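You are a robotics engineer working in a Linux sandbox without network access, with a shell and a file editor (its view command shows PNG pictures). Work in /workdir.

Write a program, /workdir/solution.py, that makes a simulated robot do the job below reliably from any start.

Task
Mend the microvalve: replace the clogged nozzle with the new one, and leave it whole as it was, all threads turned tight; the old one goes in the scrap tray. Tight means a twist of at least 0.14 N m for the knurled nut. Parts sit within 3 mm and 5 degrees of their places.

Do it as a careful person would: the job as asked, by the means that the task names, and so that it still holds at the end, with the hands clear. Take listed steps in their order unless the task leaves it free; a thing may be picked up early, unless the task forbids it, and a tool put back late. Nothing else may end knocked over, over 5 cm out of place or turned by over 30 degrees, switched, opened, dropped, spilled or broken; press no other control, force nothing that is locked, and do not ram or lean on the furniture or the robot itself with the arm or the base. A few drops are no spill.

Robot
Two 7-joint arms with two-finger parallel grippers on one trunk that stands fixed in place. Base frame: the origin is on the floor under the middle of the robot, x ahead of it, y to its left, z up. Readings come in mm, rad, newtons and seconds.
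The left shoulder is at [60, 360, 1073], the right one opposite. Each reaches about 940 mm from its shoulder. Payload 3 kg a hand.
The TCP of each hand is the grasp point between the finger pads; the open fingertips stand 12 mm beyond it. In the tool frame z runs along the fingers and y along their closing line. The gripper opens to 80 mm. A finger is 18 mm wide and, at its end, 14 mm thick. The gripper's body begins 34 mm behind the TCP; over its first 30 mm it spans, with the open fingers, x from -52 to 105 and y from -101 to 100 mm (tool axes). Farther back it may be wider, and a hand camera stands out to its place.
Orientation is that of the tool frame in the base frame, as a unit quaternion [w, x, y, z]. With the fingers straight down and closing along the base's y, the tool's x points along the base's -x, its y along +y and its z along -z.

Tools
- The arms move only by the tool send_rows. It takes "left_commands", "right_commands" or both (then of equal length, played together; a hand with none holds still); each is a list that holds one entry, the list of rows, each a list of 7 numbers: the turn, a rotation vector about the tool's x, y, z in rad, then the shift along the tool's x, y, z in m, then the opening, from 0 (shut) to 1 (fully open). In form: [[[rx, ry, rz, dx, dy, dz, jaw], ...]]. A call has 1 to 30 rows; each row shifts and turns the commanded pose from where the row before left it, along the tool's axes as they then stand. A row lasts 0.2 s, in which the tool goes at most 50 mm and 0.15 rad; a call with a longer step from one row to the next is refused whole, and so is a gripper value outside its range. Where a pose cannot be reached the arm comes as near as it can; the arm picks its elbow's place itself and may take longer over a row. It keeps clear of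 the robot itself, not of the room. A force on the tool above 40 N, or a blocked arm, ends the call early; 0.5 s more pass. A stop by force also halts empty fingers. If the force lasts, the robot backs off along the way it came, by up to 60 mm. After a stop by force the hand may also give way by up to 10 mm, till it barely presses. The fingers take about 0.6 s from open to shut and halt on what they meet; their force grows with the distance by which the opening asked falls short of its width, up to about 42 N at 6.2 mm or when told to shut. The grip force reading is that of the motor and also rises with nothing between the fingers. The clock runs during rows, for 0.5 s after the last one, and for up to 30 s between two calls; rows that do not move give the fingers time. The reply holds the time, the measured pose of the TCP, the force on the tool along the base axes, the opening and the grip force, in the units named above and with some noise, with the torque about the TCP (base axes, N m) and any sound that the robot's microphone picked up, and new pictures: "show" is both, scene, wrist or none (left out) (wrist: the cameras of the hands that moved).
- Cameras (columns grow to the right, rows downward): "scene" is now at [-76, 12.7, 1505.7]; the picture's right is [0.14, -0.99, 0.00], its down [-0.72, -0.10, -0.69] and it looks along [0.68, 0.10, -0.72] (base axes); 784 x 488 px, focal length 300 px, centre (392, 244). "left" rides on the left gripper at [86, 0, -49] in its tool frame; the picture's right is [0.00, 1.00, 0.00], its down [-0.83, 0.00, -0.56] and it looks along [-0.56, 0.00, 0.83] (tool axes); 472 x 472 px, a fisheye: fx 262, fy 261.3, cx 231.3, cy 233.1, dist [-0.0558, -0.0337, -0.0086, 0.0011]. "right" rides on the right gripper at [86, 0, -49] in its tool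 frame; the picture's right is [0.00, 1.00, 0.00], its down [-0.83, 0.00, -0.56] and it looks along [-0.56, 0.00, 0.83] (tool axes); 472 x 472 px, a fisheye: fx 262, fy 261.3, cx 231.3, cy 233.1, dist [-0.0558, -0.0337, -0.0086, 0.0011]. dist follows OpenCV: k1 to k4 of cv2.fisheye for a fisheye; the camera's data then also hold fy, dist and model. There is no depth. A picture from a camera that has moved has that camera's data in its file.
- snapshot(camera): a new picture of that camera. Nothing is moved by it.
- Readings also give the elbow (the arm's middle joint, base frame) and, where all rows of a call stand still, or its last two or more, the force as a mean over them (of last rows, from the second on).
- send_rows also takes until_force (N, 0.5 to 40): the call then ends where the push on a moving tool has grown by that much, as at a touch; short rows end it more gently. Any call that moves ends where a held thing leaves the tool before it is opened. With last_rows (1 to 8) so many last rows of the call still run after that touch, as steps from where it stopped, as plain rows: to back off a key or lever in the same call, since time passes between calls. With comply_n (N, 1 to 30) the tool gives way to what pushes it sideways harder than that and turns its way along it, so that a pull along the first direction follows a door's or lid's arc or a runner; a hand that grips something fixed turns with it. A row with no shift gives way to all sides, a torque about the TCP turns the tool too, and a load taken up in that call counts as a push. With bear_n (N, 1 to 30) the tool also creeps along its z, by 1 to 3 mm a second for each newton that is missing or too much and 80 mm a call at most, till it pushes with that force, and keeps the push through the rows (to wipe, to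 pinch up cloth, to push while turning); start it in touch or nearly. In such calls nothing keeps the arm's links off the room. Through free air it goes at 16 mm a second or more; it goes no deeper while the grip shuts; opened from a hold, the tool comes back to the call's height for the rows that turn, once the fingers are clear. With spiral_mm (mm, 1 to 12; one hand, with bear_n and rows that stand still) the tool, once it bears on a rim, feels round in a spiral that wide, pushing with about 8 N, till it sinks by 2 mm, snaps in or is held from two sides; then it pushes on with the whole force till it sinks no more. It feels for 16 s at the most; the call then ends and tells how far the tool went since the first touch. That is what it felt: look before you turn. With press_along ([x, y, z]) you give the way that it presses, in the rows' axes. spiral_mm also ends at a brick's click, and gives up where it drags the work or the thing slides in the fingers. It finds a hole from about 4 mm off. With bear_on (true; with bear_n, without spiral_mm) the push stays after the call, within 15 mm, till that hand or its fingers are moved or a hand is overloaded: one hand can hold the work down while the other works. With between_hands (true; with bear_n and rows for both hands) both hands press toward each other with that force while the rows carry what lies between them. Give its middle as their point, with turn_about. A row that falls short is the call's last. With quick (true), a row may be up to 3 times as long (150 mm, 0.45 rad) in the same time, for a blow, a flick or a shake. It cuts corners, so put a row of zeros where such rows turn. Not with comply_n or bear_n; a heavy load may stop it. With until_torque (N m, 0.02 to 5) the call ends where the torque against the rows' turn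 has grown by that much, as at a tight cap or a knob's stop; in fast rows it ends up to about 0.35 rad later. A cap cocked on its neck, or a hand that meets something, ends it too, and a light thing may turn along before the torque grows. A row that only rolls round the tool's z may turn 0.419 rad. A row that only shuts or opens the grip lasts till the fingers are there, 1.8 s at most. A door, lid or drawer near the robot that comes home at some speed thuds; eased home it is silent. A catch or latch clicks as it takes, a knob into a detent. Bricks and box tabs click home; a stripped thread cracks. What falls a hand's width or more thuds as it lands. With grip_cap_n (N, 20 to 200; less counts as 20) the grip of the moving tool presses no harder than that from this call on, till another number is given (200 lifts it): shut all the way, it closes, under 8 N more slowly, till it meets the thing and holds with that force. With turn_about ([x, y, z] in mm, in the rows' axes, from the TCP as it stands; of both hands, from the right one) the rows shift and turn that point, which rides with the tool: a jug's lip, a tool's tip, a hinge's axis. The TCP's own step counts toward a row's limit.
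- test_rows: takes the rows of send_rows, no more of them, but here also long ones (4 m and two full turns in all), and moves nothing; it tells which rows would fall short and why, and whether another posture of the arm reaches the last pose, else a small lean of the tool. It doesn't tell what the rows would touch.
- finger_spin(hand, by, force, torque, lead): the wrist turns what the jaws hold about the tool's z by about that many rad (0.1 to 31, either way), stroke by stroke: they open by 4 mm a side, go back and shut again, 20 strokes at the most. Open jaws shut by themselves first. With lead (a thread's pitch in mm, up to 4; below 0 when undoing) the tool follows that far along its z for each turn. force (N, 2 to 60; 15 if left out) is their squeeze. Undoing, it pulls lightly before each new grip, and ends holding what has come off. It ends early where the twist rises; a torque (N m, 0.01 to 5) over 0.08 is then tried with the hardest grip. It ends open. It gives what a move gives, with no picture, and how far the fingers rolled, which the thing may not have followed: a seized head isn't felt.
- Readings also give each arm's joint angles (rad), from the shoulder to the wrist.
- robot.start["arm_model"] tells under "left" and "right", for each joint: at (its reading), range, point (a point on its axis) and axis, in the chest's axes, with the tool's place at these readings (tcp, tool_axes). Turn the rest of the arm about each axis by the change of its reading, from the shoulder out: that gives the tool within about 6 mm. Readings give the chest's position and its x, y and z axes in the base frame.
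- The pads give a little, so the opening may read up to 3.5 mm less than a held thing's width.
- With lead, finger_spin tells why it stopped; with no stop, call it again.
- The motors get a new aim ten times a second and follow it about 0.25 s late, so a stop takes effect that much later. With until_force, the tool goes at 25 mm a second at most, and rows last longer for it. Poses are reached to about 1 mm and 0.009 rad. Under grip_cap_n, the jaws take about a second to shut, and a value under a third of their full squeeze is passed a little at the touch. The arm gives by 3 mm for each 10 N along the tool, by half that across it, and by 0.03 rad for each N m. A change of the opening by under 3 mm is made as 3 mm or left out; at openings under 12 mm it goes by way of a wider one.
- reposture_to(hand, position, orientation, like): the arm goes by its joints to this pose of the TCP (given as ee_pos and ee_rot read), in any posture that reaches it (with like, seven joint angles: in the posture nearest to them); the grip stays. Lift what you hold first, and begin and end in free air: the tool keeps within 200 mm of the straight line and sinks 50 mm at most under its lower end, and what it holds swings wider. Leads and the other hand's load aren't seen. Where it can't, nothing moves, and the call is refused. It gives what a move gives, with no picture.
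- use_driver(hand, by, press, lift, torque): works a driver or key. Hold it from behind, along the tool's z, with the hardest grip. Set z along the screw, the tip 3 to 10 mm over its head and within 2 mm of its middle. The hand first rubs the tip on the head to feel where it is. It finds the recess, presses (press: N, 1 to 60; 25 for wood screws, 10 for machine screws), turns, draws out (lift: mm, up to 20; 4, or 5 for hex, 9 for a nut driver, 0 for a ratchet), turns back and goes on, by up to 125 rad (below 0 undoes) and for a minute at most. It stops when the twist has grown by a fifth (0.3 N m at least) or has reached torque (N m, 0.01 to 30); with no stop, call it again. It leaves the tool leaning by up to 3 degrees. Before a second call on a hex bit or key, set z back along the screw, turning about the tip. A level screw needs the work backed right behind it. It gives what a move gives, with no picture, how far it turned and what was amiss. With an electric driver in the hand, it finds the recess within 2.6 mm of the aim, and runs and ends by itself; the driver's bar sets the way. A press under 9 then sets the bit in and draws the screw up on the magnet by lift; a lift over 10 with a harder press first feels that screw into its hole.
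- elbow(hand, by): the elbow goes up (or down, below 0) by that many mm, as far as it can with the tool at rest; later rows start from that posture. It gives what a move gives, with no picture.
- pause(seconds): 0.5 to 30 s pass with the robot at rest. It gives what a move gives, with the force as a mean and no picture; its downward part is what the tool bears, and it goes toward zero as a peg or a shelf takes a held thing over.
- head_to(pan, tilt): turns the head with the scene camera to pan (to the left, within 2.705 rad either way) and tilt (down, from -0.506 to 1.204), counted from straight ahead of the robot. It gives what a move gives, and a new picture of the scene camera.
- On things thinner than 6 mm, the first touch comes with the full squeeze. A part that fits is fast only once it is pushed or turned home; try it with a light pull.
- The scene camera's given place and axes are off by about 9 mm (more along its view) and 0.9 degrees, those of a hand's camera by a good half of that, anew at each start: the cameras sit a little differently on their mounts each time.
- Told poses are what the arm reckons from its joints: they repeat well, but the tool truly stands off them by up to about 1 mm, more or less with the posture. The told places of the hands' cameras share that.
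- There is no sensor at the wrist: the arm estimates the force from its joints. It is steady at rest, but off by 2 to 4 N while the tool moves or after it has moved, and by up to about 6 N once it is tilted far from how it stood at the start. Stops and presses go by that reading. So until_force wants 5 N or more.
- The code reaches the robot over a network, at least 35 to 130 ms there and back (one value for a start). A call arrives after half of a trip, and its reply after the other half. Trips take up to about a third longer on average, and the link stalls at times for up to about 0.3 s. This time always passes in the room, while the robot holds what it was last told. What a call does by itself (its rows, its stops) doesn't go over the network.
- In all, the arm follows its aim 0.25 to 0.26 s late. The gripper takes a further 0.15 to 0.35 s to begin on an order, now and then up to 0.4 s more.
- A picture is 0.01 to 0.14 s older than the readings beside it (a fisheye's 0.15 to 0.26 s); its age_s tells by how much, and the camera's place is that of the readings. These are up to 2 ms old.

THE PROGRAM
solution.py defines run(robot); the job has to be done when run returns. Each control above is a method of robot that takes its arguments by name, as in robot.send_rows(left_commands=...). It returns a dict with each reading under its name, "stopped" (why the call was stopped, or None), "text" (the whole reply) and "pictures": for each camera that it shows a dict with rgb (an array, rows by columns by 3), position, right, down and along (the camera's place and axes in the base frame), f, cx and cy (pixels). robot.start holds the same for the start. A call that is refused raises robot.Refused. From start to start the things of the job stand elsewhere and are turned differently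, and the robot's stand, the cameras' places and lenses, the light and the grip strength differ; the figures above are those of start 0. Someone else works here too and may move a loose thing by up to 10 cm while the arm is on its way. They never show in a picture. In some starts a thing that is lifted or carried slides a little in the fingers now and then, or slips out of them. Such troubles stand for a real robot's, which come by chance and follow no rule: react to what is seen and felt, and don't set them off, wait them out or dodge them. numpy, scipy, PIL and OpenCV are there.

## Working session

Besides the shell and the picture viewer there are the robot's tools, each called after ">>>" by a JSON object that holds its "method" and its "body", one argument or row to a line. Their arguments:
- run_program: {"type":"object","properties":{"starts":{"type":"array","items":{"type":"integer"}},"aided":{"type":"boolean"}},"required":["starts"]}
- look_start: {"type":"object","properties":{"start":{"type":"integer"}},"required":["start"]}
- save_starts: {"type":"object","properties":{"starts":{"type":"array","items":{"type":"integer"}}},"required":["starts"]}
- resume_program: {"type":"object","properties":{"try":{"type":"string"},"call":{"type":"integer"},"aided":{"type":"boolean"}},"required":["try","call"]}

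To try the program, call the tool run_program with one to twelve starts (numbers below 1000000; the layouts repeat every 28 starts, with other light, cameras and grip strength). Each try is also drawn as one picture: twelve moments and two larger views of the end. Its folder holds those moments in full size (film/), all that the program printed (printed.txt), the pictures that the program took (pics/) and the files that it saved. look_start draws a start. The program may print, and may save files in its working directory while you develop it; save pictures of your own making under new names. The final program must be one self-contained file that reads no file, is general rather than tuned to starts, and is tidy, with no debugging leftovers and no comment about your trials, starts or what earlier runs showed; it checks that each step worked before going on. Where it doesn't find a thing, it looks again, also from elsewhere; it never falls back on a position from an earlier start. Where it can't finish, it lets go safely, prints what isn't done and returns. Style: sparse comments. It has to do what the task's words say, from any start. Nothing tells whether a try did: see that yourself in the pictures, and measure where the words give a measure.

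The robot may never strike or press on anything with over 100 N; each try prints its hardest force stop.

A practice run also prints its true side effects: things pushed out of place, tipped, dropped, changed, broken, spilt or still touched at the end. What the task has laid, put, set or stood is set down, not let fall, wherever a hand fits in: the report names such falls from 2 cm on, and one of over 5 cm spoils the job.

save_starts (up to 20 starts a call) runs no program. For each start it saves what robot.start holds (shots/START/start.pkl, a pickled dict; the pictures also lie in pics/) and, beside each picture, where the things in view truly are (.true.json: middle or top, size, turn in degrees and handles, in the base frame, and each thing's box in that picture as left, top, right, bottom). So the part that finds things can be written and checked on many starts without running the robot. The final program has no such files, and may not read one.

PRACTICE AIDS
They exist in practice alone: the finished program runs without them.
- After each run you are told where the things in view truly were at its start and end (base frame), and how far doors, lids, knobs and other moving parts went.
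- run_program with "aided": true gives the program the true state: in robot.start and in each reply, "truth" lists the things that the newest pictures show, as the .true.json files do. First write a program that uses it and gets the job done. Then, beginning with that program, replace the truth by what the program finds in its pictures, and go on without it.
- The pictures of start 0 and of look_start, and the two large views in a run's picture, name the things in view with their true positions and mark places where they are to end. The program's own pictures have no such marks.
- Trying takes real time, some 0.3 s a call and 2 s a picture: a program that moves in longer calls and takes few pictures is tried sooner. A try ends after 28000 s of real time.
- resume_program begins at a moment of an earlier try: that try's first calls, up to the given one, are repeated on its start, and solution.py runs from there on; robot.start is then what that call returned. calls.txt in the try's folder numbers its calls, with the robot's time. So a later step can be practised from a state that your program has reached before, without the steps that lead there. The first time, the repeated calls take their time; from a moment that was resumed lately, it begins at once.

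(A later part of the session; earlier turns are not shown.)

```bash
cd /workdir && cat src/70_handling.py src/80_job.py dev/trace.py
```

```text
PITCHES = range(-45, 31, 5)


class Handler(Finder):
    """Picking up and setting down loose things."""

    def stance(self, shape, hold):
        """The hand pitches at which a thing held so can be set down, with their costs."""
        options = []
        for pitch in PITCHES:
            R = hand_axes(0, pitch) @ hold[:3, :3]
            lean = angle_between(R[:, 2], Z)
            if lean <= shape.rights:
                options.append((lean + abs(pitch) / 4, pitch))
            elif abs(lean - 90) < 8:
                options.append((60 + abs(lean - 90) + abs(pitch) / 4, pitch))
        return sorted(options) or [(100, 0)]

    def grasps(self, part):
        """Ways to take the part as it lies: cost, tool pose, opening, grip and its pose in the shut jaws."""
        shape, R, middle = part.shape, part.T[:3, :3], part.T[:3, 3]
        under, options = middle[2] - shape.below(R), []
        for grip in (g for g in shape.grips if g.standing == part.standing):
            point = apply(part.T, grip.point)
            for heading in bearing(R[:, 0 if part.standing else 2]) + np.arange(0, 360, 10):
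                across = turn(Z * heading) @ Y
                axes = [unit(across - R[:, 2] * (across @ R[:, 2]))] if grip.axes is None else grip.axes @ R.T
                axis = max([s * a for a in axes for s in (-1, 1)], key=lambda a: a @ across)
                miss = angle_between(axis, across)
                if miss > grip.slack + 0.5:
                    continue
                settled = pose(point, swing(axis, across)) @ pose(middle - point, R)
                needed = 2 * np.abs((apply(part.T, shape.corners) - point) @ across).max()
                for pitch in PITCHES:
                    axes, s, c = hand_axes(heading, pitch), np.sin(np.radians(pitch)), np.cos(np.radians(pitch))
                    tool = pose(point - axes @ [pitch / 10, 0, 6], axes)
                    tool[2, 3] = under + grip.rise + FINGERTIP * c + 9 * abs(s)
                    hold = inv(tool) @ settled
                    cost = miss / 2 + abs(pitch) / 3 + 4 * shape.grips.index(grip)
                    if not self.ready(part, grip, hold):
                        cost += 20 + self.stance(shape, hold)[0][0]
                    options += [(cost + extra, tool, needed + spare, grip, hold) for spare, extra in ((14, 0), (7, 8))]
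        return options

    def ready(self, part, grip, hold):
        return grip is part.shape.grips[0] and angle_between(hold[:3, 2], -Z) < 3

    def choose_grasp(self, part, failed):
        options, obstacles, best = self.grasps(part), self.obstacles(part), (np.inf, None, None)
        tools = np.array([o[1] for o in options]).reshape(-1, 4, 4)
        for arm in self.arms:
            leeway = np.minimum(arm.leeway(tools), arm.leeway(shifted(tools, Z * HOVER)))
            costs = np.array([o[0] for o in options]) + 45 * (arm is not self.main) + np.maximum(0, 15 - leeway)
            costs += np.abs(arm.wrist(tools)[1] + 30) / 40
            for old in failed:
                costs += 25 * (np.abs(tools[:, :3, :3] - old[:3, :3]).max((1, 2)) < 0.2)
            for i in np.argsort(np.where(leeway > 0, costs, np.inf))[:np.sum(leeway > 0)]:
                if costs[i] >= best[0]:
                    break
                _, tool, opening, grip, hold = options[i]
                gaps = (PALM + fingers(opening)).clearance([shifted(tool, Z * z) for z in (0, 4, 12, 24, HOVER)], obstacles)
                cost = costs[i] + 9 * max(0, 6 - gaps[1:].min())
                if gaps.min() > 0.8 and cost < best[0]:
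                    if arm is self.main and self.ready(part, grip, hold) and self.seat_pose(part, hold) is None:
                        continue
                    best = cost, arm, options[i][1:]
        if best[1] is None:
            raise Trouble(f'no hand can take hold of the {part.name} where it lies')
        return best[1:]

    def seat_pose(self, part, hold, heading=None):
        """The tool pose that puts the part, held so, in its place on the valve."""
        arm, shape = self.main, part.shape
        if shape is NUT:
            R = hand_axes(self.work_heading(arm)[0] if heading is None else heading)
            return pose(apply(self.bench, part.seat[:3, 3]) - R @ hold[:3, 3], R)
        tools = np.array([self.bench @ part.seat @ pose(R=turn(Z * a)) @ inv(hold) for a in range(0, 360, shape.symmetry)])
        room = (PALM + fingers(shape.grips[0].width + 8)).clearance(shifted(tools, Z * 4), VALVE.at(self.bench))
        costs = np.where((arm.leeway(tools) > 0) & (room > 2), np.abs(arm.wrist(tools)[1] + 30), np.inf)
        return tools[costs.argmin()] if np.isfinite(costs.min()) else None

    def take(self, arm, part, tool, grip, hold):
        """From above the part: goes down and shuts the jaws on it."""
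        arm.go(shifted(tool, Z * (part.T[2, 3] + part.shape.top + FINGERTIP + 5 - tool[2, 3])), exact=True)
        blocked = arm.feel(tool, 8) and arm.T[2, 3] > tool[2, 3] + 2
        opening = arm.opening
        if not blocked:
            arm.go(tool)
        if blocked or not arm.grasp(grip.width):
            arm.jaws(opening)
            arm.go(shifted(tool, Z * HOVER))
            return False
        arm.load, arm.grip, arm.hold = part, grip, inv(arm.T) @ tool @ hold
        arm.hold[1, 3] = hold[1, 3]
        return True

    def carrying(self, arm):
        """Whether the load is still in the jaws; if not, it is taken to lie under them."""
        part = arm.load
        if part and not arm.holds(arm.grip.width):
            part.T = arm.T @ arm.hold
            part.T[2, 3] = self.level + part.shape.top
            part.lost, arm.load = True, None
        return arm.load is not None

    def pick_up(self, part):
        """Returns the arm that holds the part."""
        failed = []
        for _ in range(6):
            if part.lost or part.T is None:
                self.locate(part)
                part.lost = False
            arm, (tool, opening, grip, hold) = self.choose_grasp(part, failed)
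            if not arm.calibrated:
                self.use(arm)
                part.lost = True
                continue
            self.use(arm).opening = opening
            planned = part.T
            if self.travel(arm, shifted(tool, Z * HOVER)) and self.in_place(part, arm):
                tool = part.T @ inv(planned) @ tool
                if self.take(arm, part, tool, grip, hold):
                    arm.go(shifted(tool, Z * HOVER))
                    if self.carrying(arm):
                        return arm
                else:
                    failed.append(tool)
            part.lost = True
        raise Trouble(f'the {part.name} could not be picked up')

    def in_place(self, part, arm):
        """Checks the part's place from where the hand is, unless it is hidden from there."""
        eye, marks = apply(arm.T, CAMERA), part.T[:3, 3] + ring(6, 0, 6)
        hidden = self.uprights(part).hit(eye, unit(marks - eye)) < np.linalg.norm(marks - eye, axis=1) - 5
        return self.confirm(part, arm.view()) or hidden.any()

    def check_hold(self, arm):
        """Measures the load in the jaws. False if it has slid by much or is not seen."""
        if not self.carrying(arm):
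            return False
        view, shape, expected = arm.view(), arm.load.shape, arm.T @ arm.hold
        x, y, z = arm.T[:3, :3].T
        if shape is NUT:
            bore = apply(expected, Z * 6)
            seen = [view.on_level(centre, bore[2]) for centre, _ in bores(view, bore[2])]
            shift = min([point - bore for point in seen], key=np.linalg.norm, default=X * 99)
            if np.linalg.norm(shift) > 15:
                return False
            found = shifted(expected, x * (shift @ x))
        else:
            blob = self.blob_at(shape, view, expected[:3, 3])
            rim = None if blob is None else self.rim(shape, view, blob)
            if rim is None or len(rim[1]) < 12:
                return False
            freedom = [[*x * 2, 0, 0, 0], [*y * 0.5, 0, 0, 0], [*z, 0, 0, 0], [0, 0, 0, *y * 3]]
            found, match = fit_pose(shape.pieces, expected, [rim], freedom)
            if match < 0.45:
                return False
            found = shifted(found, -y * ((found - expected)[:3, 3] @ y))
        arm.hold = inv(arm.T) @ found
        return np.linalg.norm((found - expected)[:3, 3]) < 2.5 and angle_between(found[:3, 2], expected[:3, 2]) < 4

    def free_spots(self, arm, reachers):
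        """Places on the bare bench for the arm's load, with costs; other hands must get there too."""
        shape = arm.load.shape
        spots = apply(self.bench, [(u, v, 0) for u in range(-270, 281, 25) for v in range(-190, 61, 25)])
        floors = Boxes(SUPPORTS.T[1:], SUPPORTS.half[1:]).at(self.bench)
        room = (self.uprights(arm.load) + floors).distance(spots) - shape.radius
        costs = 1.5 * np.maximum(0, 45 - room) + np.linalg.norm(spots - self.bench[:3, 3], axis=1) / 12
        for other, apart in ((self.new, 100 + shape.radius * 1.5), (self.hood, 120)):
            if other is not arm.load and other.T is not None and not other.fitted:
                costs += np.maximum(0, apart - np.linalg.norm((spots - other.T[:3, 3])[:, :2], axis=1))
        costs += np.maximum(0, 140 - np.linalg.norm(spots - self.bench[:3, 3], axis=1))
        for other in reachers:
            stretch = other.wrist(np.array([pose(spot + Z * 15, FINGERS_DOWN) for spot in spots]))[0]
            costs += 2 * np.maximum(0, stretch - STRETCH + 40)
        keep = np.argsort(np.where(room > 8, costs, np.inf))[:40]
        return [(costs[i], spots[i]) for i in keep if room[i] > 8]

    def choose_placing(self, arm, spots):
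        shape, options = arm.load.shape, []
        headings = bearing(self.bench[:3, 0]) + np.arange(0, 360, 15)
        for (stance, pitch), heading in itertools.product(self.stance(shape, arm.hold)[:7], headings):
            R = hand_axes(heading, pitch)
            offset = Z * shape.below(R @ arm.hold[:3, :3]) - R @ arm.hold[:3, 3]
            options += [(stance + cost, pose(spot + offset, R)) for cost, spot in spots]
        if not options:
            return None
        costs, tools = map(np.array, zip(*options))
        leeway = np.minimum(arm.leeway(tools), arm.leeway(shifted(tools, Z * HOVER)))
        costs += np.maximum(0, 20 - leeway) + np.abs(arm.wrist(tools)[1] - arm.wrist(arm.aim)[1]) / 12
        order = np.argsort(np.where(leeway > 2, costs, np.inf))[:min(1500, np.sum(leeway > 2))]
        hand = PALM + fingers(arm.grip.width + 14)
        obstacles, tools = self.obstacles(arm.load), tools[order]
        costs = costs[order] + 3 * (14 - hand.clearance(shifted(tools, Z * 6), self.uprights(arm.load), 14))
        costs[hand.clearance(tools, obstacles, 4) < 0.5] = np.inf
        return tools[costs.argmin()] if np.isfinite(costs).any() else None

    def let_go(self, arm, lift=HOVER):
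        part = arm.load
        part.T, arm.load = arm.T @ arm.hold, None
        arm.jaws(arm.grip.width + (8 if part.fitted else 14))
        arm.go(shifted(arm.aim, Z * lift))

    def set_down(self, arm, tool):
        """Lowers the load till it touches and lets go. False if it was lost on the way."""
        part = arm.load
        arrived = self.travel(arm, shifted(tool, Z * 12))
        if not self.carrying(arm):
            return False
        if not arrived:
            raise Trouble('the hand was stopped on its way')
        for force in (6, 9):
            if not arm.feel(shifted(tool, -Z * 8), force) or arm.T[2, 3] < tool[2, 3] + 3:
                break
        if not self.carrying(arm):
            return False
        self.let_go(arm)
        R = part.T[:3, :3]
        lean = angle_between(R[:, 2], Z)
        if lean < 35:
            R = swing(R[:, 2], Z) @ R
        part.T = pose([*part.T[:2, 3], self.floor_under(part.T[:3, 3]) + part.shape.below(R)], R)
        part.lost = lean > 8 or not self.in_place(part, arm)
        return True

    def put_aside(self, arm, reachers=None):
        tool = self.choose_placing(arm, self.free_spots(arm, reachers or [self.main]))
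        if tool is None:
            raise Trouble(f'there is no room to set the {arm.load.name} down')
        return self.set_down(arm, tool)


# ---------------------------------------------------------------- the job

SWEEP = 52.0
TIGHTENING_GRIP = 30.0


class Job(Handler):
    def fitting_grasp(self, part, heading):
        """Tool pose and hold for the usual grip on a part that sits on the valve."""
        shape = part.shape
        tool = pose(part.T[:3, 3] + Z * (shape.grips[0].rise + FINGERTIP - shape.top), hand_axes(heading))
        return tool, inv(tool) @ part.T

    def take_off(self, part):
        """Lifts a part off the valve and leaves it in the main hand, unless it slips out."""
        arm, grip = self.use(self.main), part.shape.grips[0]
        heading = self.work_heading(arm)[0] + 30 * (part is self.old)
        for _ in range(4):
            tool, hold = self.fitting_grasp(part, heading)
            arm.opening = grip.width + 12
            self.travel(arm, shifted(tool, Z * HOVER))
            if not self.take(arm, part, tool, grip, hold):
                continue
            arm.play(arm.line(arm.aim, shifted(tool, Z * (part.shape.entry + 10)), 5))
            if not arm.reply['stopped'] and arm.holds(grip.width):
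                part.fitted = False
                return
            seat, slipped = part.T, not arm.holds(grip.width)
            self.let_go(arm)
            part.T = seat
            if slipped and not self.confirm(part, arm.view()):
                part.fitted, part.lost = False, True
                return
        raise Trouble(f'the {part.name} does not come off')

    def park(self, arm):
        if arm.load:
            self.check_hold(arm)
        if arm.load:
            self.put_aside(arm)

    def stroke(self, arm, point, way, cap):
        """Opens, swings back, grips and turns the nut; way 1 undoes it. Ends holding."""
        middle, wide = self.work_heading(arm)[0], NUT.grips[0].width + 6.5
        start, end = middle - way * SWEEP, middle + way * SWEEP
        now = middle + wrap(bearing(-arm.aim[:3, 0]) - middle)
        back = [pose(arm.aim[:3, 3], hand_axes(h)) for h in np.linspace(now, start, 2 + int(abs(now - start) / 21.5))[1:]]
        back += [pose(point, hand_axes(start))] * 2
        forth = [pose(point, hand_axes(h)) for h in np.linspace(start, end, 6)]
        forth += [shifted(forth[-1], Z * way * THREAD_PITCH * 2 * SWEEP / 360)] * 2
        done = arm.play([arm.aim] + back + forth, [wide] * (1 + len(back)) + [0.0] * len(forth), grip_cap_n=cap)
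        if done:
            error, across = (arm.T - arm.aim)[:3, 3], arm.T[:3, 1]
            arm.aim = shifted(arm.aim, 0.4 * (error - across * (error @ across)))
        return done and arm.holds(NUT.grips[0].width)

    def spin(self, arm, nut, way, height, count, cap):
        """Strokes from that height over the nut's seat; returns the height reached."""
        seat, misses = self.fitting_grasp(nut, 0)[0][:3, 3], 0
        while count > 0:
            if self.stroke(arm, seat + Z * height, way, cap):
                height = float(np.clip(height + way * THREAD_PITCH * 2 * SWEEP / 360, 0, THREAD_LENGTH))
                count -= 1
            else:
                misses += 1
                if misses > 2:
                    raise Trouble('the fingers cannot turn the nut')
        return height

    def reach_nut(self, arm, nut, height):
        tool = self.fitting_grasp(nut, self.work_heading(arm)[0])[0]
        arm.opening = NUT.grips[0].width + 10
        self.travel(arm, shifted(tool, Z * 25))
        arm.go(shifted(tool, Z * (height + 15)), exact=True)
        if arm.feel(shifted(tool, Z * height), 8) and arm.T[2, 3] > tool[2, 3] + height + 3:
            raise Trouble('the fingers do not get round the nut')

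    def unscrew(self, nut):
        arm = self.use(self.main)
        self.reach_nut(arm, nut, 0)
        height = self.spin(arm, nut, 1, 0, int(THREAD_LENGTH / THREAD_PITCH * 180 / SWEEP), 200)
        for _ in range(10):
            height = self.spin(arm, nut, 1, height, 2, 200)
            tool = arm.aim
            hold = pose(Z * (NUT.grips[0].rise + FINGERTIP - NUT.top), FINGERS_DOWN)
            if not arm.feel(shifted(tool, Z * 5), 7) and arm.T[2, 3] > tool[2, 3] + 3.5:
                arm.load, arm.grip, arm.hold, nut.fitted = nut, NUT.grips[0], hold, False
                arm.go(shifted(tool, Z * 20))
                self.carrying(arm)
                return
            arm.go(tool)
        raise Trouble('a nut does not come off')

    def screw_on(self, nut):
        """Runs a nut that rests on its stud down, and turns on till the pads slip on the seated nut."""
        arm = self.main
        arm.load, nut.T = None, self.bench @ nut.seat
        height, count = THREAD_LENGTH, int(THREAD_LENGTH / THREAD_PITCH * 180 / SWEEP) + 2
        for _ in range(4):
            self.spin(arm, nut, -1, height, count, TIGHTENING_GRIP)
            arm.jaws(NUT.grips[0].width + 7)
            arm.go(shifted(arm.aim, Z * 25))
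            top = self.touch_top(arm, nut.T[:3, 3] + Z * NUT.top, self.work_heading(arm)[0])
            if top is None:
                break
            height = float(np.clip(top - nut.T[2, 3] - NUT.top, 0, THREAD_LENGTH))
            self.reach_nut(arm, nut, height)
            if height < 0.8:
                self.spin(arm, nut, -1, 0, 4, TIGHTENING_GRIP)
                arm.jaws(NUT.grips[0].width + 7)
                arm.go(shifted(arm.aim, Z * 25))
                return
            count = int(height / THREAD_PITCH * 180 / SWEEP) + 2
        raise Trouble('a nut does not run down its stud')

    def insert(self, arm):
        """Lowers the load into its place, feeling round for it if it lands on the rim."""
        shape = arm.load.shape
        tool = self.seat_pose(arm.load, arm.hold, bearing(-arm.aim[:3, 0]))
        if tool is None:
            return False
        home = {NUT: THREAD_LENGTH + 2.5, HOOD: 4.0}.get(shape, 2.5)
        arm.go(shifted(tool, Z * (shape.entry + 4)), exact=True)
        for attempt in range(4):
            arm.feel(pose([*arm.aim[:2, 3], tool[2, 3] - 3], tool[:3, :3]))
            if not self.carrying(arm):
                return False
            if arm.T[2, 3] < tool[2, 3] + home:
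                return True
            if attempt < 3:
                arm.play([arm.aim] * 3, bear_n=8, spiral_mm=4)
        arm.go(shifted(arm.aim, Z * (shape.entry + 10)))
        return False

    def put_on(self, part):
        """Fetches a part and brings it to its place on the valve; ends holding it there."""
        for _ in range(8):
            arm = self.pick_up(part)
            if arm is self.main and self.ready(part, arm.grip, arm.hold):
                above = shifted(self.seat_pose(part, arm.hold), Z * (part.shape.entry + 18))
                if self.travel(arm, above) and self.check_hold(arm) and self.insert(arm):
                    part.fitted = True
                    return
            if self.carrying(arm):
                self.put_aside(arm)
        raise Trouble(f'the {part.name} does not go into its place')

    def lay_in(self, part):
        for _ in range(3):
            self.put_on(part)
            self.let_go(self.main, 30)
            part.T = self.bench @ part.seat
            if self.confirm(part, self.main.view()):
                part.T = self.bench @ part.seat
                return
            part.fitted, part.lost = False, True
        raise Trouble(f'the {part.name} does not stay in its place')

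    def snap_on_hood(self):
        arm = self.main
        self.put_on(self.hood)
        start = arm.aim
        for depth in (7, 10, 12.5):
            arm.play(arm.line(arm.aim, shifted(start, -Z * depth), 1.5) + [shifted(start, -Z * depth)])
            if arm.heard('snap') or arm.reply['stopped']:
                break
        arm.play([start] * 2)
        self.let_go(arm)
        self.hood.T = self.bench @ self.hood.seat
        top = self.touch_top(arm, self.hood.T[:3, 3] + Z * HOOD.top, self.work_heading(arm)[0])
        if top is None or top > self.hood.T[2, 3] + HOOD.top + 0.9:
            raise Trouble('the hood has not snapped home')

    def in_tray(self):
        local = np.abs(apply(inv(self.tray.T), self.old.T[:3, 3]))
        return local[0] < 50 and local[1] < 40 and local[2] < 15

    def scrap(self):
        """Takes the clogged nozzle to the tray, by way of the bench if it has to change hands."""
        for _ in range(6):
            arm = self.main if self.main.load else self.pick_up(self.old)
            for _ in range(3):
                spots = [(np.hypot(x, y) / 4, apply(self.tray.T, (x, y, -7))) for x in (-25, 0, 25) for y in (-15, 0, 15)]
                tool = self.choose_placing(arm, spots)
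                if tool is None:
                    self.put_aside(arm, self.arms)
                    break
                self.travel(arm, shifted(tool, Z * 75))
                if not self.carrying(arm):
                    break
                if self.confirm(self.tray, arm.view()):
                    if self.set_down(arm, tool) and self.in_tray():
                        return
                    break
                self.locate(self.tray)
        raise Trouble('the clogged nozzle is not in the scrap tray')

    def steps(self):
        yield 'find the things', self.survey
        yield 'take the hood off', lambda: (self.take_off(self.hood), self.park(self.main))
        for nut in self.nuts:
            yield 'take a nut off', lambda nut=nut: (self.unscrew(nut), self.park(self.main))
        yield 'take the heater plate off', lambda: (self.take_off(self.plate), self.park(self.main))
        yield 'scrap the clogged nozzle', lambda: (self.take_off(self.old), self.scrap())
        yield 'seat the new nozzle', lambda: self.lay_in(self.new)
        yield 'put the heater plate back', lambda: self.lay_in(self.plate)
        for nut in self.nuts[::-1]:
            yield 'screw a nut on tight', lambda nut=nut: (self.put_on(nut), self.screw_on(nut))
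        yield 'snap the hood on', self.snap_on_hood

    def clear_hands(self):
        for arm in self.arms:
            if self.bench is not None and self.carrying(arm):
                self.put_aside(arm)
            self.withdraw(arm)


def run(robot):
    job = Job(robot)
    steps = list(job.steps())
    for done, (_, step) in enumerate(steps):
        try:
            step()
        except (Trouble, robot.Refused) as trouble:
            print(f'Stopped: {trouble}. Not done:', ', '.join(name for name, _ in steps[done:]))
            break
    job.clear_hands()


# ---- development tracing
import pickle, time, traceback, functools
np.set_printoptions(precision=1, suppress=True, linewidth=200)
DEV = dict(n=0, job=None, truth={}, log=open('trace.txt', 'w'), t=0, depth=0)
def say(*a):
    print('%5.0f' % DEV['t'], ' ' * DEV['depth'], *a, file=DEV['log'], flush=True)
def fmt(v):
    J = DEV['job']
    if isinstance(v, Part): return v.name
    if isinstance(v, Arm): return v.side[0].upper()
    if isinstance(v, View): return 'v%d' % getattr(v, 'n', -1)
    if isinstance(v, Grip): return 'grip%.0f' % v.width
    if isinstance(v, np.ndarray) and v.shape == (4, 4):
        T = inv(J.bench) @ v if J.bench is not None else v
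        if T[2, 2] < -0.5: return '<%s h%.0f p%.0f>' % (T[:3, 3], bearing(-T[:3, 0]), np.degrees(np.arcsin(-T[2, 0])))
        return '<%s y%.0f t%.0f@%.0f>' % (T[:3, 3], bearing(T[:3, 0]), angle_between(T[:3, 2], Z), bearing(T[:3, 2]))
    if isinstance(v, np.ndarray) and v.shape == (3,): return str(apply(inv(J.bench), v) if J.bench is not None else v)
    if isinstance(v, (list, tuple)): return '(' + ','.join(fmt(x) for x in v[:5]) + ')'
    if isinstance(v, (float, np.floating)): return '%.1f' % v
    return str(v)[:30]
TRUE = {'new nozzle': 'nozzle', 'hood': 'nozzle hood', 'nut': 'knurled nut'}
def versus(name, T):
    c = [t for t in DEV['truth'] if t['name'] == TRUE.get(name, name) and 'centre' in t]
    if T is None or not c: return ''
    t = min(c, key=lambda t: np.linalg.norm(T[:3, 3] - t['centre']))
    return ' err%s dyaw%.0f truetilt%d' % (T[:3, 3] - t['centre'], wrap(bearing(T[:3, 0]) - t['yaw'], 60), t['tilt'])
def traced(cls, name, extra=None, args=True):
    f = getattr(cls, name)
    @functools.wraps(f)
    def g(self, *a, **k):
        outer = extra == 'outer'
        if outer: say('>', name, *map(fmt, a)); DEV['depth'] += 1
        try: r = f(self, *a, **k)
        finally:
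            if outer: DEV['depth'] -= 1
        if not outer: say(name, *(map(fmt, a) if args else ()), '->', fmt(r), extra(self, a, r) if extra else '')
        return r
    setattr(cls, name, g)
def state(A): return '%s gap%.1f f%s %s %s' % (fmt(A.T), A.gap, A.force, (A.reply['stopped'] or '')[:50], A.reply.get('heard', ''))
_read = Arm.read
def read(self, reply):
    _read(self, reply); DEV['t'] = reply['time']
    if reply.get('heard'): say('HEARD', reply['heard'])
Arm.read = read
_play = Arm.play
def play(self, poses, openings=None, **k):
    r = _play(self, poses, openings, **k)
    if 'bear_n' in k: say('BEAR', state(self), [l for l in self.reply['text'].split('\n') if not l.startswith(('left_', 'right_', 'chest', 'head', 'time'))])
    elif not r and 'until_force' not in k: say('STOP', state(self), self.reply['stopped'])
    return r
Arm.play = play
def view(self):
    r = self.robot.snapshot(camera=self.side); DEV['truth'] = r.get('truth') or []
    v = View(r['pictures'][self.side], self, fingers(self.gap).at(self.T)); v.n = DEV['n'] = DEV['n'] + 1; J = DEV['job']
    pickle.dump(dict(v.lens, side=self.side, tool=self.T, gap=self.gap, mount=self.mount, truth=DEV['truth'], bench=J.bench, hold=self.hold,
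                     load=self.load and J.parts.index(self.load), parts=[p.T for p in J.parts], leaflet=(J.leaflet.T, J.leaflet.half)), open('v%03d.pkl' % v.n, 'wb'))
    return v
Arm.view = view
for n in 'take_off unscrew screw_on put_on scrap snap_on_hood put_aside pick_up locate calibrate clear_hands insert'.split(): traced(Job, n, 'outer')
traced(Arm, 'feel', lambda A, a, r: state(A)); traced(Arm, 'grasp', lambda A, a, r: state(A))
traced(Job, 'stroke', lambda J, a, r: '%s gap%.1f f%s tz%.2f' % (fmt(a[0].T), a[0].gap, a[0].force, a[0].torque[2]), False)
traced(Job, 'look', lambda J, a, r: fmt(a[0].T), False)
traced(Job, 'confirm', lambda J, a, r: fmt(a[0].T) + versus(a[0].name, a[0].T))
traced(Job, 'measure', lambda J, a, r: versus(a[0].name, r))
traced(Job, 'check_hold', lambda J, a, r: 'v%d hold %s tilt %.1f' % (DEV['n'], a[0].hold[:3, 3], np.degrees(np.arcsin(a[0].hold[0, 2]))) + (versus(a[0].load.name, a[0].T @ a[0].hold) if a[0].load else ' LOST'))
traced(Job, 'adjust_mount', lambda J, a, r: 'mount %s %s hood %s' % (a[0].mount[:3, 3], Rotation.from_matrix(a[0].mount[:3, :3]).as_rotvec(degrees=True).round(2).tolist(), J.hood.T[:3, 3]) + versus('hood', J.hood.T), False)
traced(Job, 'measure_leaflet', lambda J, a, r: '%s %s' % ([fmt(T) for T in J.leaflet.T], J.leaflet.half))
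traced(Job, 'touch_top'); traced(Job, 'choose_grasp', None, False); traced(Job, 'choose_placing', None, False); traced(Job, 'find_valve', lambda J, a, r: str(J.bench[:3, 3]) + versus('hood', J.hood.T))
_init = Job.__init__
def init(self, robot): DEV['job'] = self; _init(self, robot)
Job.__init__ = init
_run = run
def run(robot):
    t = time.time()
    try: _run(robot)
    except Exception:
        say(traceback.format_exc()); print(traceback.format_exc()[-700:])
    print('real %.0f s, %d pictures' % (time.time() - t, DEV['n']))
```

```bash
cd /workdir && ls runs/ runs/018_start13 | head -80; grep -v stroke runs/018_start13/trace.txt | cut -c1-190 | sed -n 1,140p
```

```text
runs/:
002_start1
004_start24
005_start24
006_start24
008_start24
009_start24
010_start24
011_start24
012_start24
013_start24
014_start24
015_start24
016_start24
017_start13
018_start13

runs/018_start13:
calls.txt
film
film.png
pics
printed.txt
solution.py
trace.txt
v001.pkl
v002.pkl
v003.pkl
v004.pkl
v005.pkl
v006.pkl
v007.pkl
v008.pkl
v009.pkl
v010.pkl
v011.pkl
v012.pkl
v013.pkl
v014.pkl
v015.pkl
v016.pkl
v017.pkl
v018.pkl
v019.pkl
v020.pkl
v021.pkl
v022.pkl
v023.pkl
v024.pkl
v025.pkl
v026.pkl
v027.pkl
v028.pkl
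v029.pkl
v030.pkl
v031.pkl
v032.pkl
v033.pkl
   14  find_valve -> (R,(v1,v2)) [666.    7.8 708.7] err[  6.   -1.2 -11.3] dyaw0 truetilt0
   14  measure_leaflet (v1,v2) -> True ['<[-36.  232.8 124.7] y-0 t29@90>'] [[262.9  30.  160. ]]
   14  measure scrap tray (v1,v2) [  78.9 -152.8    8.8] -> <[  81.4 -153.    11. ] y15 t0@0>  err[  7.4  -2.3 -11.3] dyaw0 truetilt0
   14  > calibrate R (v1,v2)
   18   look -> v3 <[ -1.6  -0.9 194.1] h30 p30>
   25   look -> v4 <[  1.2   0.4 193.7] h-165 p30>
   28   look -> v5 <[-77.5  21.  202.2] h165 p-15>
   32   look -> v6 <[  8.2 -15.2 155.6] h120 p15>
   32   adjust_mount -> True mount [  1.4   0.7 -11.6] [-0.12, -0.04, -0.32] hood [659.6   8.4 801.1] err[-0.4 -0.6 -0.9] dyaw0 truetilt0
   41   feel <[  0.  -0. 108.] h-180 p-0> -> True <[  0.3  -0.1 119.4] h180 p0> gap0.0 f[-0.3 -0.6  1.9] stopped in row 4 (right hand): the force on the to 
   42   touch_top R [  0.  -0. 106.] 135.0 -> 826.5 
   44   adjust_mount -> True mount [  1.4   2.3 -12.7] [0.04, 0.01, -0.29] hood [659.3   8.6 802.5] err[-0.7 -0.4  0.5] dyaw-0 truetilt0
   44  measure_leaflet (v1,v2) -> True ['<[-38.4 233.4 124. ] y-0 t30@90>'] [[262.9  30.  160. ]]
   44  measure scrap tray (v1,v2) [  80.6 -152.     8.8] -> <[  83.1 -152.2   11. ] y16 t0@0>  err[ 1.3 -1.7  0.5] dyaw0 truetilt0
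   44  > take_off hood
   50   feel <[ 0.  0. 92.] h180 p-0> 8 -> False <[-0.   0.4 91.7] h-180 p-0> gap46.4 f[ 0.3 -2.7  1.1]  
   53   grasp 34 -> True <[ 0.1  0.7 91.8] h-180 p-0> gap33.5 f[ 1.4 -1.1  1. ]  
   56   HEARD pop
   56  check_hold R -> True v7 hold [-0.2 -0.  10.2] tilt -1.1 err[-0.3 -0.   0.5] dyaw-0 truetilt0
   56  > put_aside R
   56   choose_placing -> <[ 255.2 -140.1   34. ] h150 p-0> 
   62   feel <[ 255.2 -140.1   26. ] h150 p-0> 6 -> True <[ 255.8 -139.7   33.5] h150 p-0> gap33.8 f[0.5 0.  1.4] stopped in row 5 (right hand): the force on the to 
   65   confirm hood v8 -> True <[ 254.3 -139.6   23. ] y-30 t0@-30> err[-0.8  1.1 -0.5] dyaw-0 truetilt0
   65  > unscrew nut
   74   feel <[-30.    0.  100.5] h180 p-0> 8 -> False <[-30.1   0.7 100.6] h180 p-0> gap30.8 f[ 0.6 -1.4  2. ]  
  185   feel <[-29.9   0.1 111.8] h-128 p-0> 7 -> False <[-31.1  -0.9 107.2] h-129 p-1> gap19.9 f[21.2  8.7 -5.3]  
  198   feel <[-29.9   0.1 111.8] h-128 p-0> 7 -> True <[-30.6  -0.4 107.1] h-128 p-0> gap19.8 f[ 0.3 -1.7 -0.3] stopped in row 2 (right hand): the force on the to 
  210   feel <[-29.7   0.3 111.9] h-128 p-0> 7 -> True <[-29.6   1.1 107. ] h-128 p0> gap19.9 f[ 1.3 -0.6  0.4] stopped in row 2 (right hand): the force on the to 
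  222   feel <[-29.4   0.7 111.9] h-128 p-0> 7 -> True <[-28.8   1.8 107.1] h-128 p-0> gap19.9 f[-0.8 -1.2  1.1] stopped in row 2 (right hand): the force on the to 
  236   feel <[-29.4   0.8 112.2] h-128 p-0> 7 -> True <[-28.8   2.  107.7] h-128 p-0> gap19.9 f[-0.9 -1.4  1.9] stopped in row 2 (right hand): the force on the to 
  248   feel <[-29.7   0.4 112. ] h-128 p-0> 7 -> True <[-29.4   0.4 108.5] h-128 p-0> gap19.9 f[3.6 0.2 1.3] stopped in row 2 (right hand): the force on the to 
  261   feel <[-30.7  -0.9 111.6] h-128 p-0> 7 -> True <[-31.8  -2.2 106.4] h-128 p1> gap20.2 f[ 0.  -1.1  2.6] stopped in row 2 (right hand): the force on the to 
  274   feel <[-29.8   0.3 111.8] h-128 p-0> 7 -> False <[-29.6   0.4 111.5] h-128 p-0> gap19.9 f[ 0.5 -1.1  0.9]  
  275  check_hold R -> True v9 hold [-1.8 -0.   8.5] tilt -0.0 err[-1.2 -0.3  0.6] dyaw3 truetilt1
  275  > put_aside R
  275   choose_placing -> <[ -43.7 -138.7   15.5] h-135 p-0> 
  280   feel <[ -43.7 -138.7    7.5] h-135 p-0> 6 -> True <[ -44.4 -139.    15.6] h-135 p-0> gap19.9 f[-0.3 -1.   1.9] stopped in row 5 (right hand): the force on the to 
  283   confirm nut v10 -> True <[ -44.9 -140.     7. ] y45 t0@0> err[-0.5 -0.5  0.5] dyaw3 truetilt0
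  283  > unscrew nut
  290   feel <[ 30.    0.  100.5] h180 p-0> 8 -> False <[ 30.3   0.1 100.4] h-180 p-0> gap30.9 f[-0.3 -1.   1.3]  
  402   feel <[ 29.9  -0.1 111.8] h-128 p-0> 7 -> True <[ 29.   -0.8 107.3] h-128 p-1> gap19.6 f[ 0.4 -0.7  1.1] stopped in row 2 (right hand): the force on the to 
  415   feel <[ 30.1   0.2 112.2] h-128 p-0> 7 -> True <[ 30.1   0.7 107.8] h-128 p-0> gap19.8 f[-2.  -1.2  0.7] stopped in row 2 (right hand): the force on the to 
  428   feel <[ 30.4   0.5 111.7] h-128 p-0> 7 -> True <[ 30.6   1.3 106.6] h-128 p-1> gap19.9 f[7.1 2.7 0.1] stopped in row 2 (right hand): the force on the to 
  441   feel <[ 30.4   0.5 112.5] h-128 p-0> 7 -> True <[ 30.5   0.9 109. ] h-128 p0> gap19.6 f[-0.8 -1.8  2.2] stopped in row 2 (right hand): the force on the to 
  453   feel <[ 30.3   0.3 111.5] h-128 p-0> 7 -> True <[ 30.4   1.1 106.1] h-128 p-0> gap19.9 f[ 3.5 -0.7 -0.1] stopped in row 2 (right hand): the force on the to 
  466   feel <[ 30.8   1.  112. ] h-128 p-0> 7 -> True <[ 30.7   1.4 108.1] h-128 p-0> gap19.9 f[ 4.2 -1.   1.2] stopped in row 2 (right hand): the force on the to 
  479   feel <[ 30.3   0.4 112.3] h-128 p-0> 7 -> False <[ 30.6   0.9 110.9] h-128 p-0> gap19.9 f[ 8.3  3.9 -3.4]  
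  480  check_hold R -> True v11 hold [-2.2 -0.   8.5] tilt -0.0 err[-0.6 -0.3  1.5] dyaw26 truetilt1
  480  > put_aside R
  480   choose_placing -> <[ -93.9 -188.1   15.5] h-120 p-0> 
  486   feel <[ -93.9 -188.1    7.5] h-120 p-0> 6 -> True <[ -94.  -189.1   15.9] h-120 p0> gap19.9 f[-4.2 -3.2  9.2] stopped in row 5 (right hand): the force on the to 
  489   confirm nut v12 -> True <[ -94.9 -191.2    7. ] y45 t0@0> err[-1.  -1.3  0.5] dyaw11 truetilt0
  489  > take_off heater plate
  499   feel <[ 0.  0. 90.] h180 p-0> 8 -> False <[-0.2 -0.1 89.7] h-180 p-0> gap34.8 f[-0.2 -0.6  0.8]  
  502   grasp 24 -> True <[-0.1  0.  89.8] h-180 p-0> gap23.7 f[0.2 0.2 0.3]  
  504  check_hold R -> True v13 hold [-0.3 -0.   9.8] tilt -0.1 err[-0.5 -0.2  0.3] dyaw-0 truetilt0
  504  > put_aside R
  504   choose_placing -> <[-194.7 -189.9   14.4] h-165 p-0> 
  510   feel <[-194.7 -189.9    6.4] h-165 p-0> 6 -> True <[-195.1 -190.3   13.9] h-165 p0> gap23.7 f[-1.  -0.6  1.2] stopped in row 5 (right hand): the force on the to 
  512   confirm heater plate v14 -> True <[-195.2 -191.2    4.5] y15 t0@-60> err[-1.  -0.3  1. ] dyaw-0 truetilt0
  512  > take_off clogged nozzle
  521   feel <[ 0.   0.  85.5] h-150 p-0> 8 -> False <[-0.1 -0.3 85.4] h-150 p-0> gap28.6 f[ 0.  -0.8  0.4]  
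  524   grasp 17 -> True <[-0.2  0.  85.1] h-150 p-0> gap16.0 f[0.7 0.1 0.5]  
  525  > scrap
  525   choose_placing -> <[  83.  -152.2   23.1] h-165 p-0> 
  528   confirm scrap tray v15 -> True <[  79.  -153.2   11. ] y15 t0@0> err[-2.4  0.5  0.5] dyaw0 truetilt0
  532   feel <[  83.  -152.2   15.1] h-165 p-0> 6 -> True <[  82.8 -151.6   22.7] h-165 p0> gap16.0 f[ 0.9 -0.7  0.6] stopped in row 5 (right hand): the force on the to 
  535   confirm clogged nozzle v16 -> False <[  83.  -151.6   18.5] y-15 t0@145> err[-0.3 -0.2  1. ] dyaw-0 truetilt0
  535  > put_on new nozzle
  535   > pick_up new nozzle
  535    > locate new nozzle
  538     look -> v17 <[104.9 -23.5  70.5] h-165 p-0>
  543     look -> v18 <[127.7  -6.8  70.2] h60 p-0>
  543     measure new nozzle (v17,v18) [119.1 -19.7  11.6] -> <[119.9 -18.2  14.5] y45 t0@0>  err[ 0.1 -1.1  1. ] dyaw-6 truetilt0
  543    choose_grasp -> (R,(<[119.9 -18.2  14.5] h135 p-0>,31.0,grip17,<[-459.7 -472.6 -720.5] h135 p-0>)) 
  548    confirm new nozzle v19 -> True <[118.9 -17.8  14.5] y50 t0@0> err[-0.4 -0.   1. ] dyaw-1 truetilt0
  555    feel <[118.9 -17.8  14.5] h140 p-0> 8 -> False <[119.2 -18.1  14.2] h140 p-0> gap30.9 f[ 0.1 -1.9  0.8]  
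  558    grasp 17 -> True <[119.1 -18.   14.4] h140 p-0> gap16.4 f[ 0.2 -1.8  0.8]  
  563   check_hold R -> True v20 hold [-0.8 -0.   0.6] tilt -0.5 err[-0.2  0.6 -0.3] dyaw-0 truetilt0
  563   > insert R
  566    feel <[ 0.6 -0.6 78.1] h150 p0> -> True <[ 0.4 -0.4 87.1] h150 p0> gap16.4 f[-1.2  0.1  1.3] stopped in row 4 (right hand): the force on the to 
  583    BEAR <[ 0.3  0.4 80.1] h151 p1> gap16.4 f[-2.8 10.6  8. ]   ["right joints allow a turn about the tool's z of: [3.665, -2.793]", 'the right tool went since the first touch: [0.2, -0
  584    feel <[ 0.3  0.4 78.1] h150 p0> -> False <[ 0.3  0.5 80. ] h150 p0> gap16.4 f[-1.7  9.5 11.2]  
  587  confirm new nozzle v21 -> True <[ 0.9  0.2 80.5] y-1 t0@0> err[ 0.1 -0.8  1. ] dyaw-1 truetilt0
  587  > put_on heater plate
  587   > pick_up heater plate
  587    choose_grasp -> (R,(<[-195.2 -191.2   14. ] h-165 p-0>,37.9,grip24,<[-459.7 -472.6 -711. ] h-135 p-0>)) 
  591    confirm heater plate v22 -> True <[-195.3 -191.3    4.5] y15 t0@-60> err[-1.2 -0.4  1. ] dyaw-0 truetilt0
  596    feel <[-195.3 -191.3   14. ] h-165 p0> 8 -> False <[-195.3 -191.3   13.7] h-165 p0> gap38.4 f[ 1.  -2.4  1.4]  
  598    grasp 24 -> True <[-195.1 -191.3   13.8] h-165 p0> gap23.7 f[ 0.7 -2.3  1.5]  
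  604   check_hold R -> True v23 hold [-0.3  0.   9.6] tilt 0.1 err[-0.1  0.4  0.6] dyaw-0 truetilt0
  604   > insert R
  608    feel <[ 0.2 -0.2 87.1] h180 p-0> -> False <[ 0.5  0.3 89.6] h-180 p-0> gap23.7 f[-1.9 -1.9  3.6]  
  610  confirm heater plate v24 -> True <[ 1.4 -0.2 80.5] y-0 t0@0> err[ 0.1 -0.5  1. ] dyaw-0 truetilt0
  610  > put_on nut
  610   > pick_up nut
  610    choose_grasp -> (R,(<[ -94.9 -191.2   15.5] h115 p-0>,34.5,grip20,<[-459.7 -472.6 -712. ] h115 p-0>)) 
  615    confirm nut v25 -> False <[ -94.9 -191.2    7. ] y45 t0@0> err[-1.  -1.3  0.5] dyaw11 truetilt0
  615    > locate nut
  617     look -> v26 <[-102.3 -179.7   65.2] h120 p-0>
  622     look -> v27 <[-105.3 -196.4   72.3] h-150 p0>
  622     measure nut (v26,v27) [ -94.7 -191.1   13. ] -> <[ -94.3 -190.6    7. ] y45 t0@0>  err[-0.2 -1.3  0.5] dyaw11 truetilt0
  622    choose_grasp -> (R,(<[ -94.3 -190.6   15.5] h115 p-0>,34.5,grip20,<[-459.7 -472.6 -712. ] h115 p-0>)) 
  626    confirm nut v28 -> True <[ -94.8 -189.5    7. ] y45 t0@0> err[ 0.2 -0.2  0.5] dyaw11 truetilt0
  632    feel <[ -94.8 -189.5   15.5] h115 p-0> 8 -> False <[ -94.6 -190.1   14.7] h115 p-0> gap34.6 f[ 0.4 -1.4  1. ]  
  635    grasp 20.5 -> True <[ -94.7 -189.6   15.3] h115 p-0> gap20.5 f[ 0.1 -0.8  0.4]  
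  641   check_hold R -> True v29 hold [-0.8 -0.   8.3] tilt 0.3 err[-0.4  0.3  0.6] dyaw11 truetilt0
  641   > insert R
  644    feel <[31.   0.2 97.3] h180 p-0> -> True <[ 30.5   0.9 106.3] h180 p-0> gap20.4 f[ 0.6 -0.5  1.4] stopped in row 4 (right hand): the force on the to 
  644  > screw_on nut
  772   feel <[ 30.   0. 101.] h180 p-0> -> True <[ 30.2  -0.1 114.1] h-180 p-0> gap0.0 f[-0.3 -0.8  1.4] stopped in row 4 (right hand): the force on the to 
  774   touch_top R [30. -0. 99.] 135.0 -> 822.6 
  782   feel <[ 30.    0.  103.6] h180 p-0> 8 -> False <[ 30.1  -0.3 103.5] h180 p0> gap30.0 f[ 0.9 -1.4  1.2]  
  854   feel <[ 30.   0. 101.] h180 p-0> -> True <[ 30.4  -0.5 111.1] h180 p0> gap0.0 f[ 0.3 -1.4  1.7] stopped in row 4 (right hand): the force on the to 
  855   touch_top R [30. -0. 99.] 135.0 -> 819.6 
  860   feel <[ 30.    0.  100.6] h180 p-0> 8 -> False <[ 29.7  -0.2 100.3] h-180 p-0> gap30.0 f[-0.1  0.3  0.8]  
  882  > put_on nut
  882   > pick_up nut
  882    choose_grasp -> (R,(<[ -44.9 -140.    15.5] h105 p-0>,34.3,grip20,<[-459.7 -472.6 -712. ] h105 p-0>)) 
  886    confirm nut v30 -> True <[ -44.5 -138.8    7. ] y45 t0@0> err[0.6 0.1 0.5] dyaw3 truetilt0
  892    feel <[ -44.5 -138.8   15.5] h105 p-0> 8 -> False <[ -44.5 -138.2   15.5] h105 p0> gap34.3 f[-0.7 -2.2  0.9]  
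  894    grasp 20.5 -> True <[ -44.4 -138.3   15.5] h105 p0> gap20.3 f[-1. -2.  1.]  
  900   check_hold R -> True v31 hold [-1.   0.   8.5] tilt -0.1 err[-0.5  0.6  0.1] dyaw3 truetilt0
  900   > insert R
  906    feel <[-28.7   0.1  97.5] h180 p-0> -> True <[-29.4   0.9 111.7] h180 p0> gap19.9 f[ 0.2 -1.2  0.4] stopped in row 4 (right hand): the force on the to 
  912    BEAR <[-29.9   0.8 106.1] h-180 p-0> gap19.9 f[-1.7 -2.2  1.3] stopped in row 3 (right hand): it sank and bears a  ["right joints allow a turn about the tool's z of: [4.189, -2.269]
  913    feel <[-29.9   0.8  97.5] h180 p-0> -> True <[-29.9   0.8 106.1] h-180 p-0> gap19.9 f[-0.3 -1.2 -0.2] stopped in row 3 (right hand): the force on the to 
  913  > screw_on nut
 1037   feel <[-30.   0. 101.] h180 p-0> -> True <[-30.5  -0.6 112.3] h180 p-0> gap0.0 f[-0.8 -1.3  2.2] stopped in row 4 (right hand): the force on the to 
 1038   touch_top R [-30.   0.  99.] 135.0 -> 820.8 
 1043   feel <[-30.    0.  101.8] h180 p-0> 8 -> False <[-30.3   0.5 102. ] h180 p-0> gap30.0 f[-1.2 -0.5  1.6]  
 1082   feel <[-30.   0. 101.] h180 p-0> -> True <[-30.    0.1 111. ] h180 p0> gap0.0 f[-1.6 -2.3  1.5] stopped in row 4 (right hand): the force on the to 
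 1083   touch_top R [-30.   0.  99.] 135.0 -> 819.5 
 1088   feel <[-30.    0.  100.5] h180 p-0> 8 -> False <[-29.9  -0.  100.8] h-180 p-0> gap30.0 f[-1.8 -1.9  1. ]  
 1110  > snap_on_hood
 1110   > put_on hood
 1110    > pick_up hood
 1110     choose_grasp -> (R,(<[ 254.3 -139.6   34. ] h150 p-0>,47.7,grip34,<[-459.7 -472.6 -709.5] h-135 p-0>)) 
 1114     confirm hood v32 -> True <[ 254.3 -139.4   23. ] y-30 t0@-30> err[-0.7  1.2 -0.5] dyaw-0 truetilt0
 1118     feel <[ 254.3 -139.4   34. ] h150 p0> 8 -> False <[ 254.1 -139.3   33.8] h150 p-0> gap48.0 f[-0.1 -1.3 -0.1]  
```

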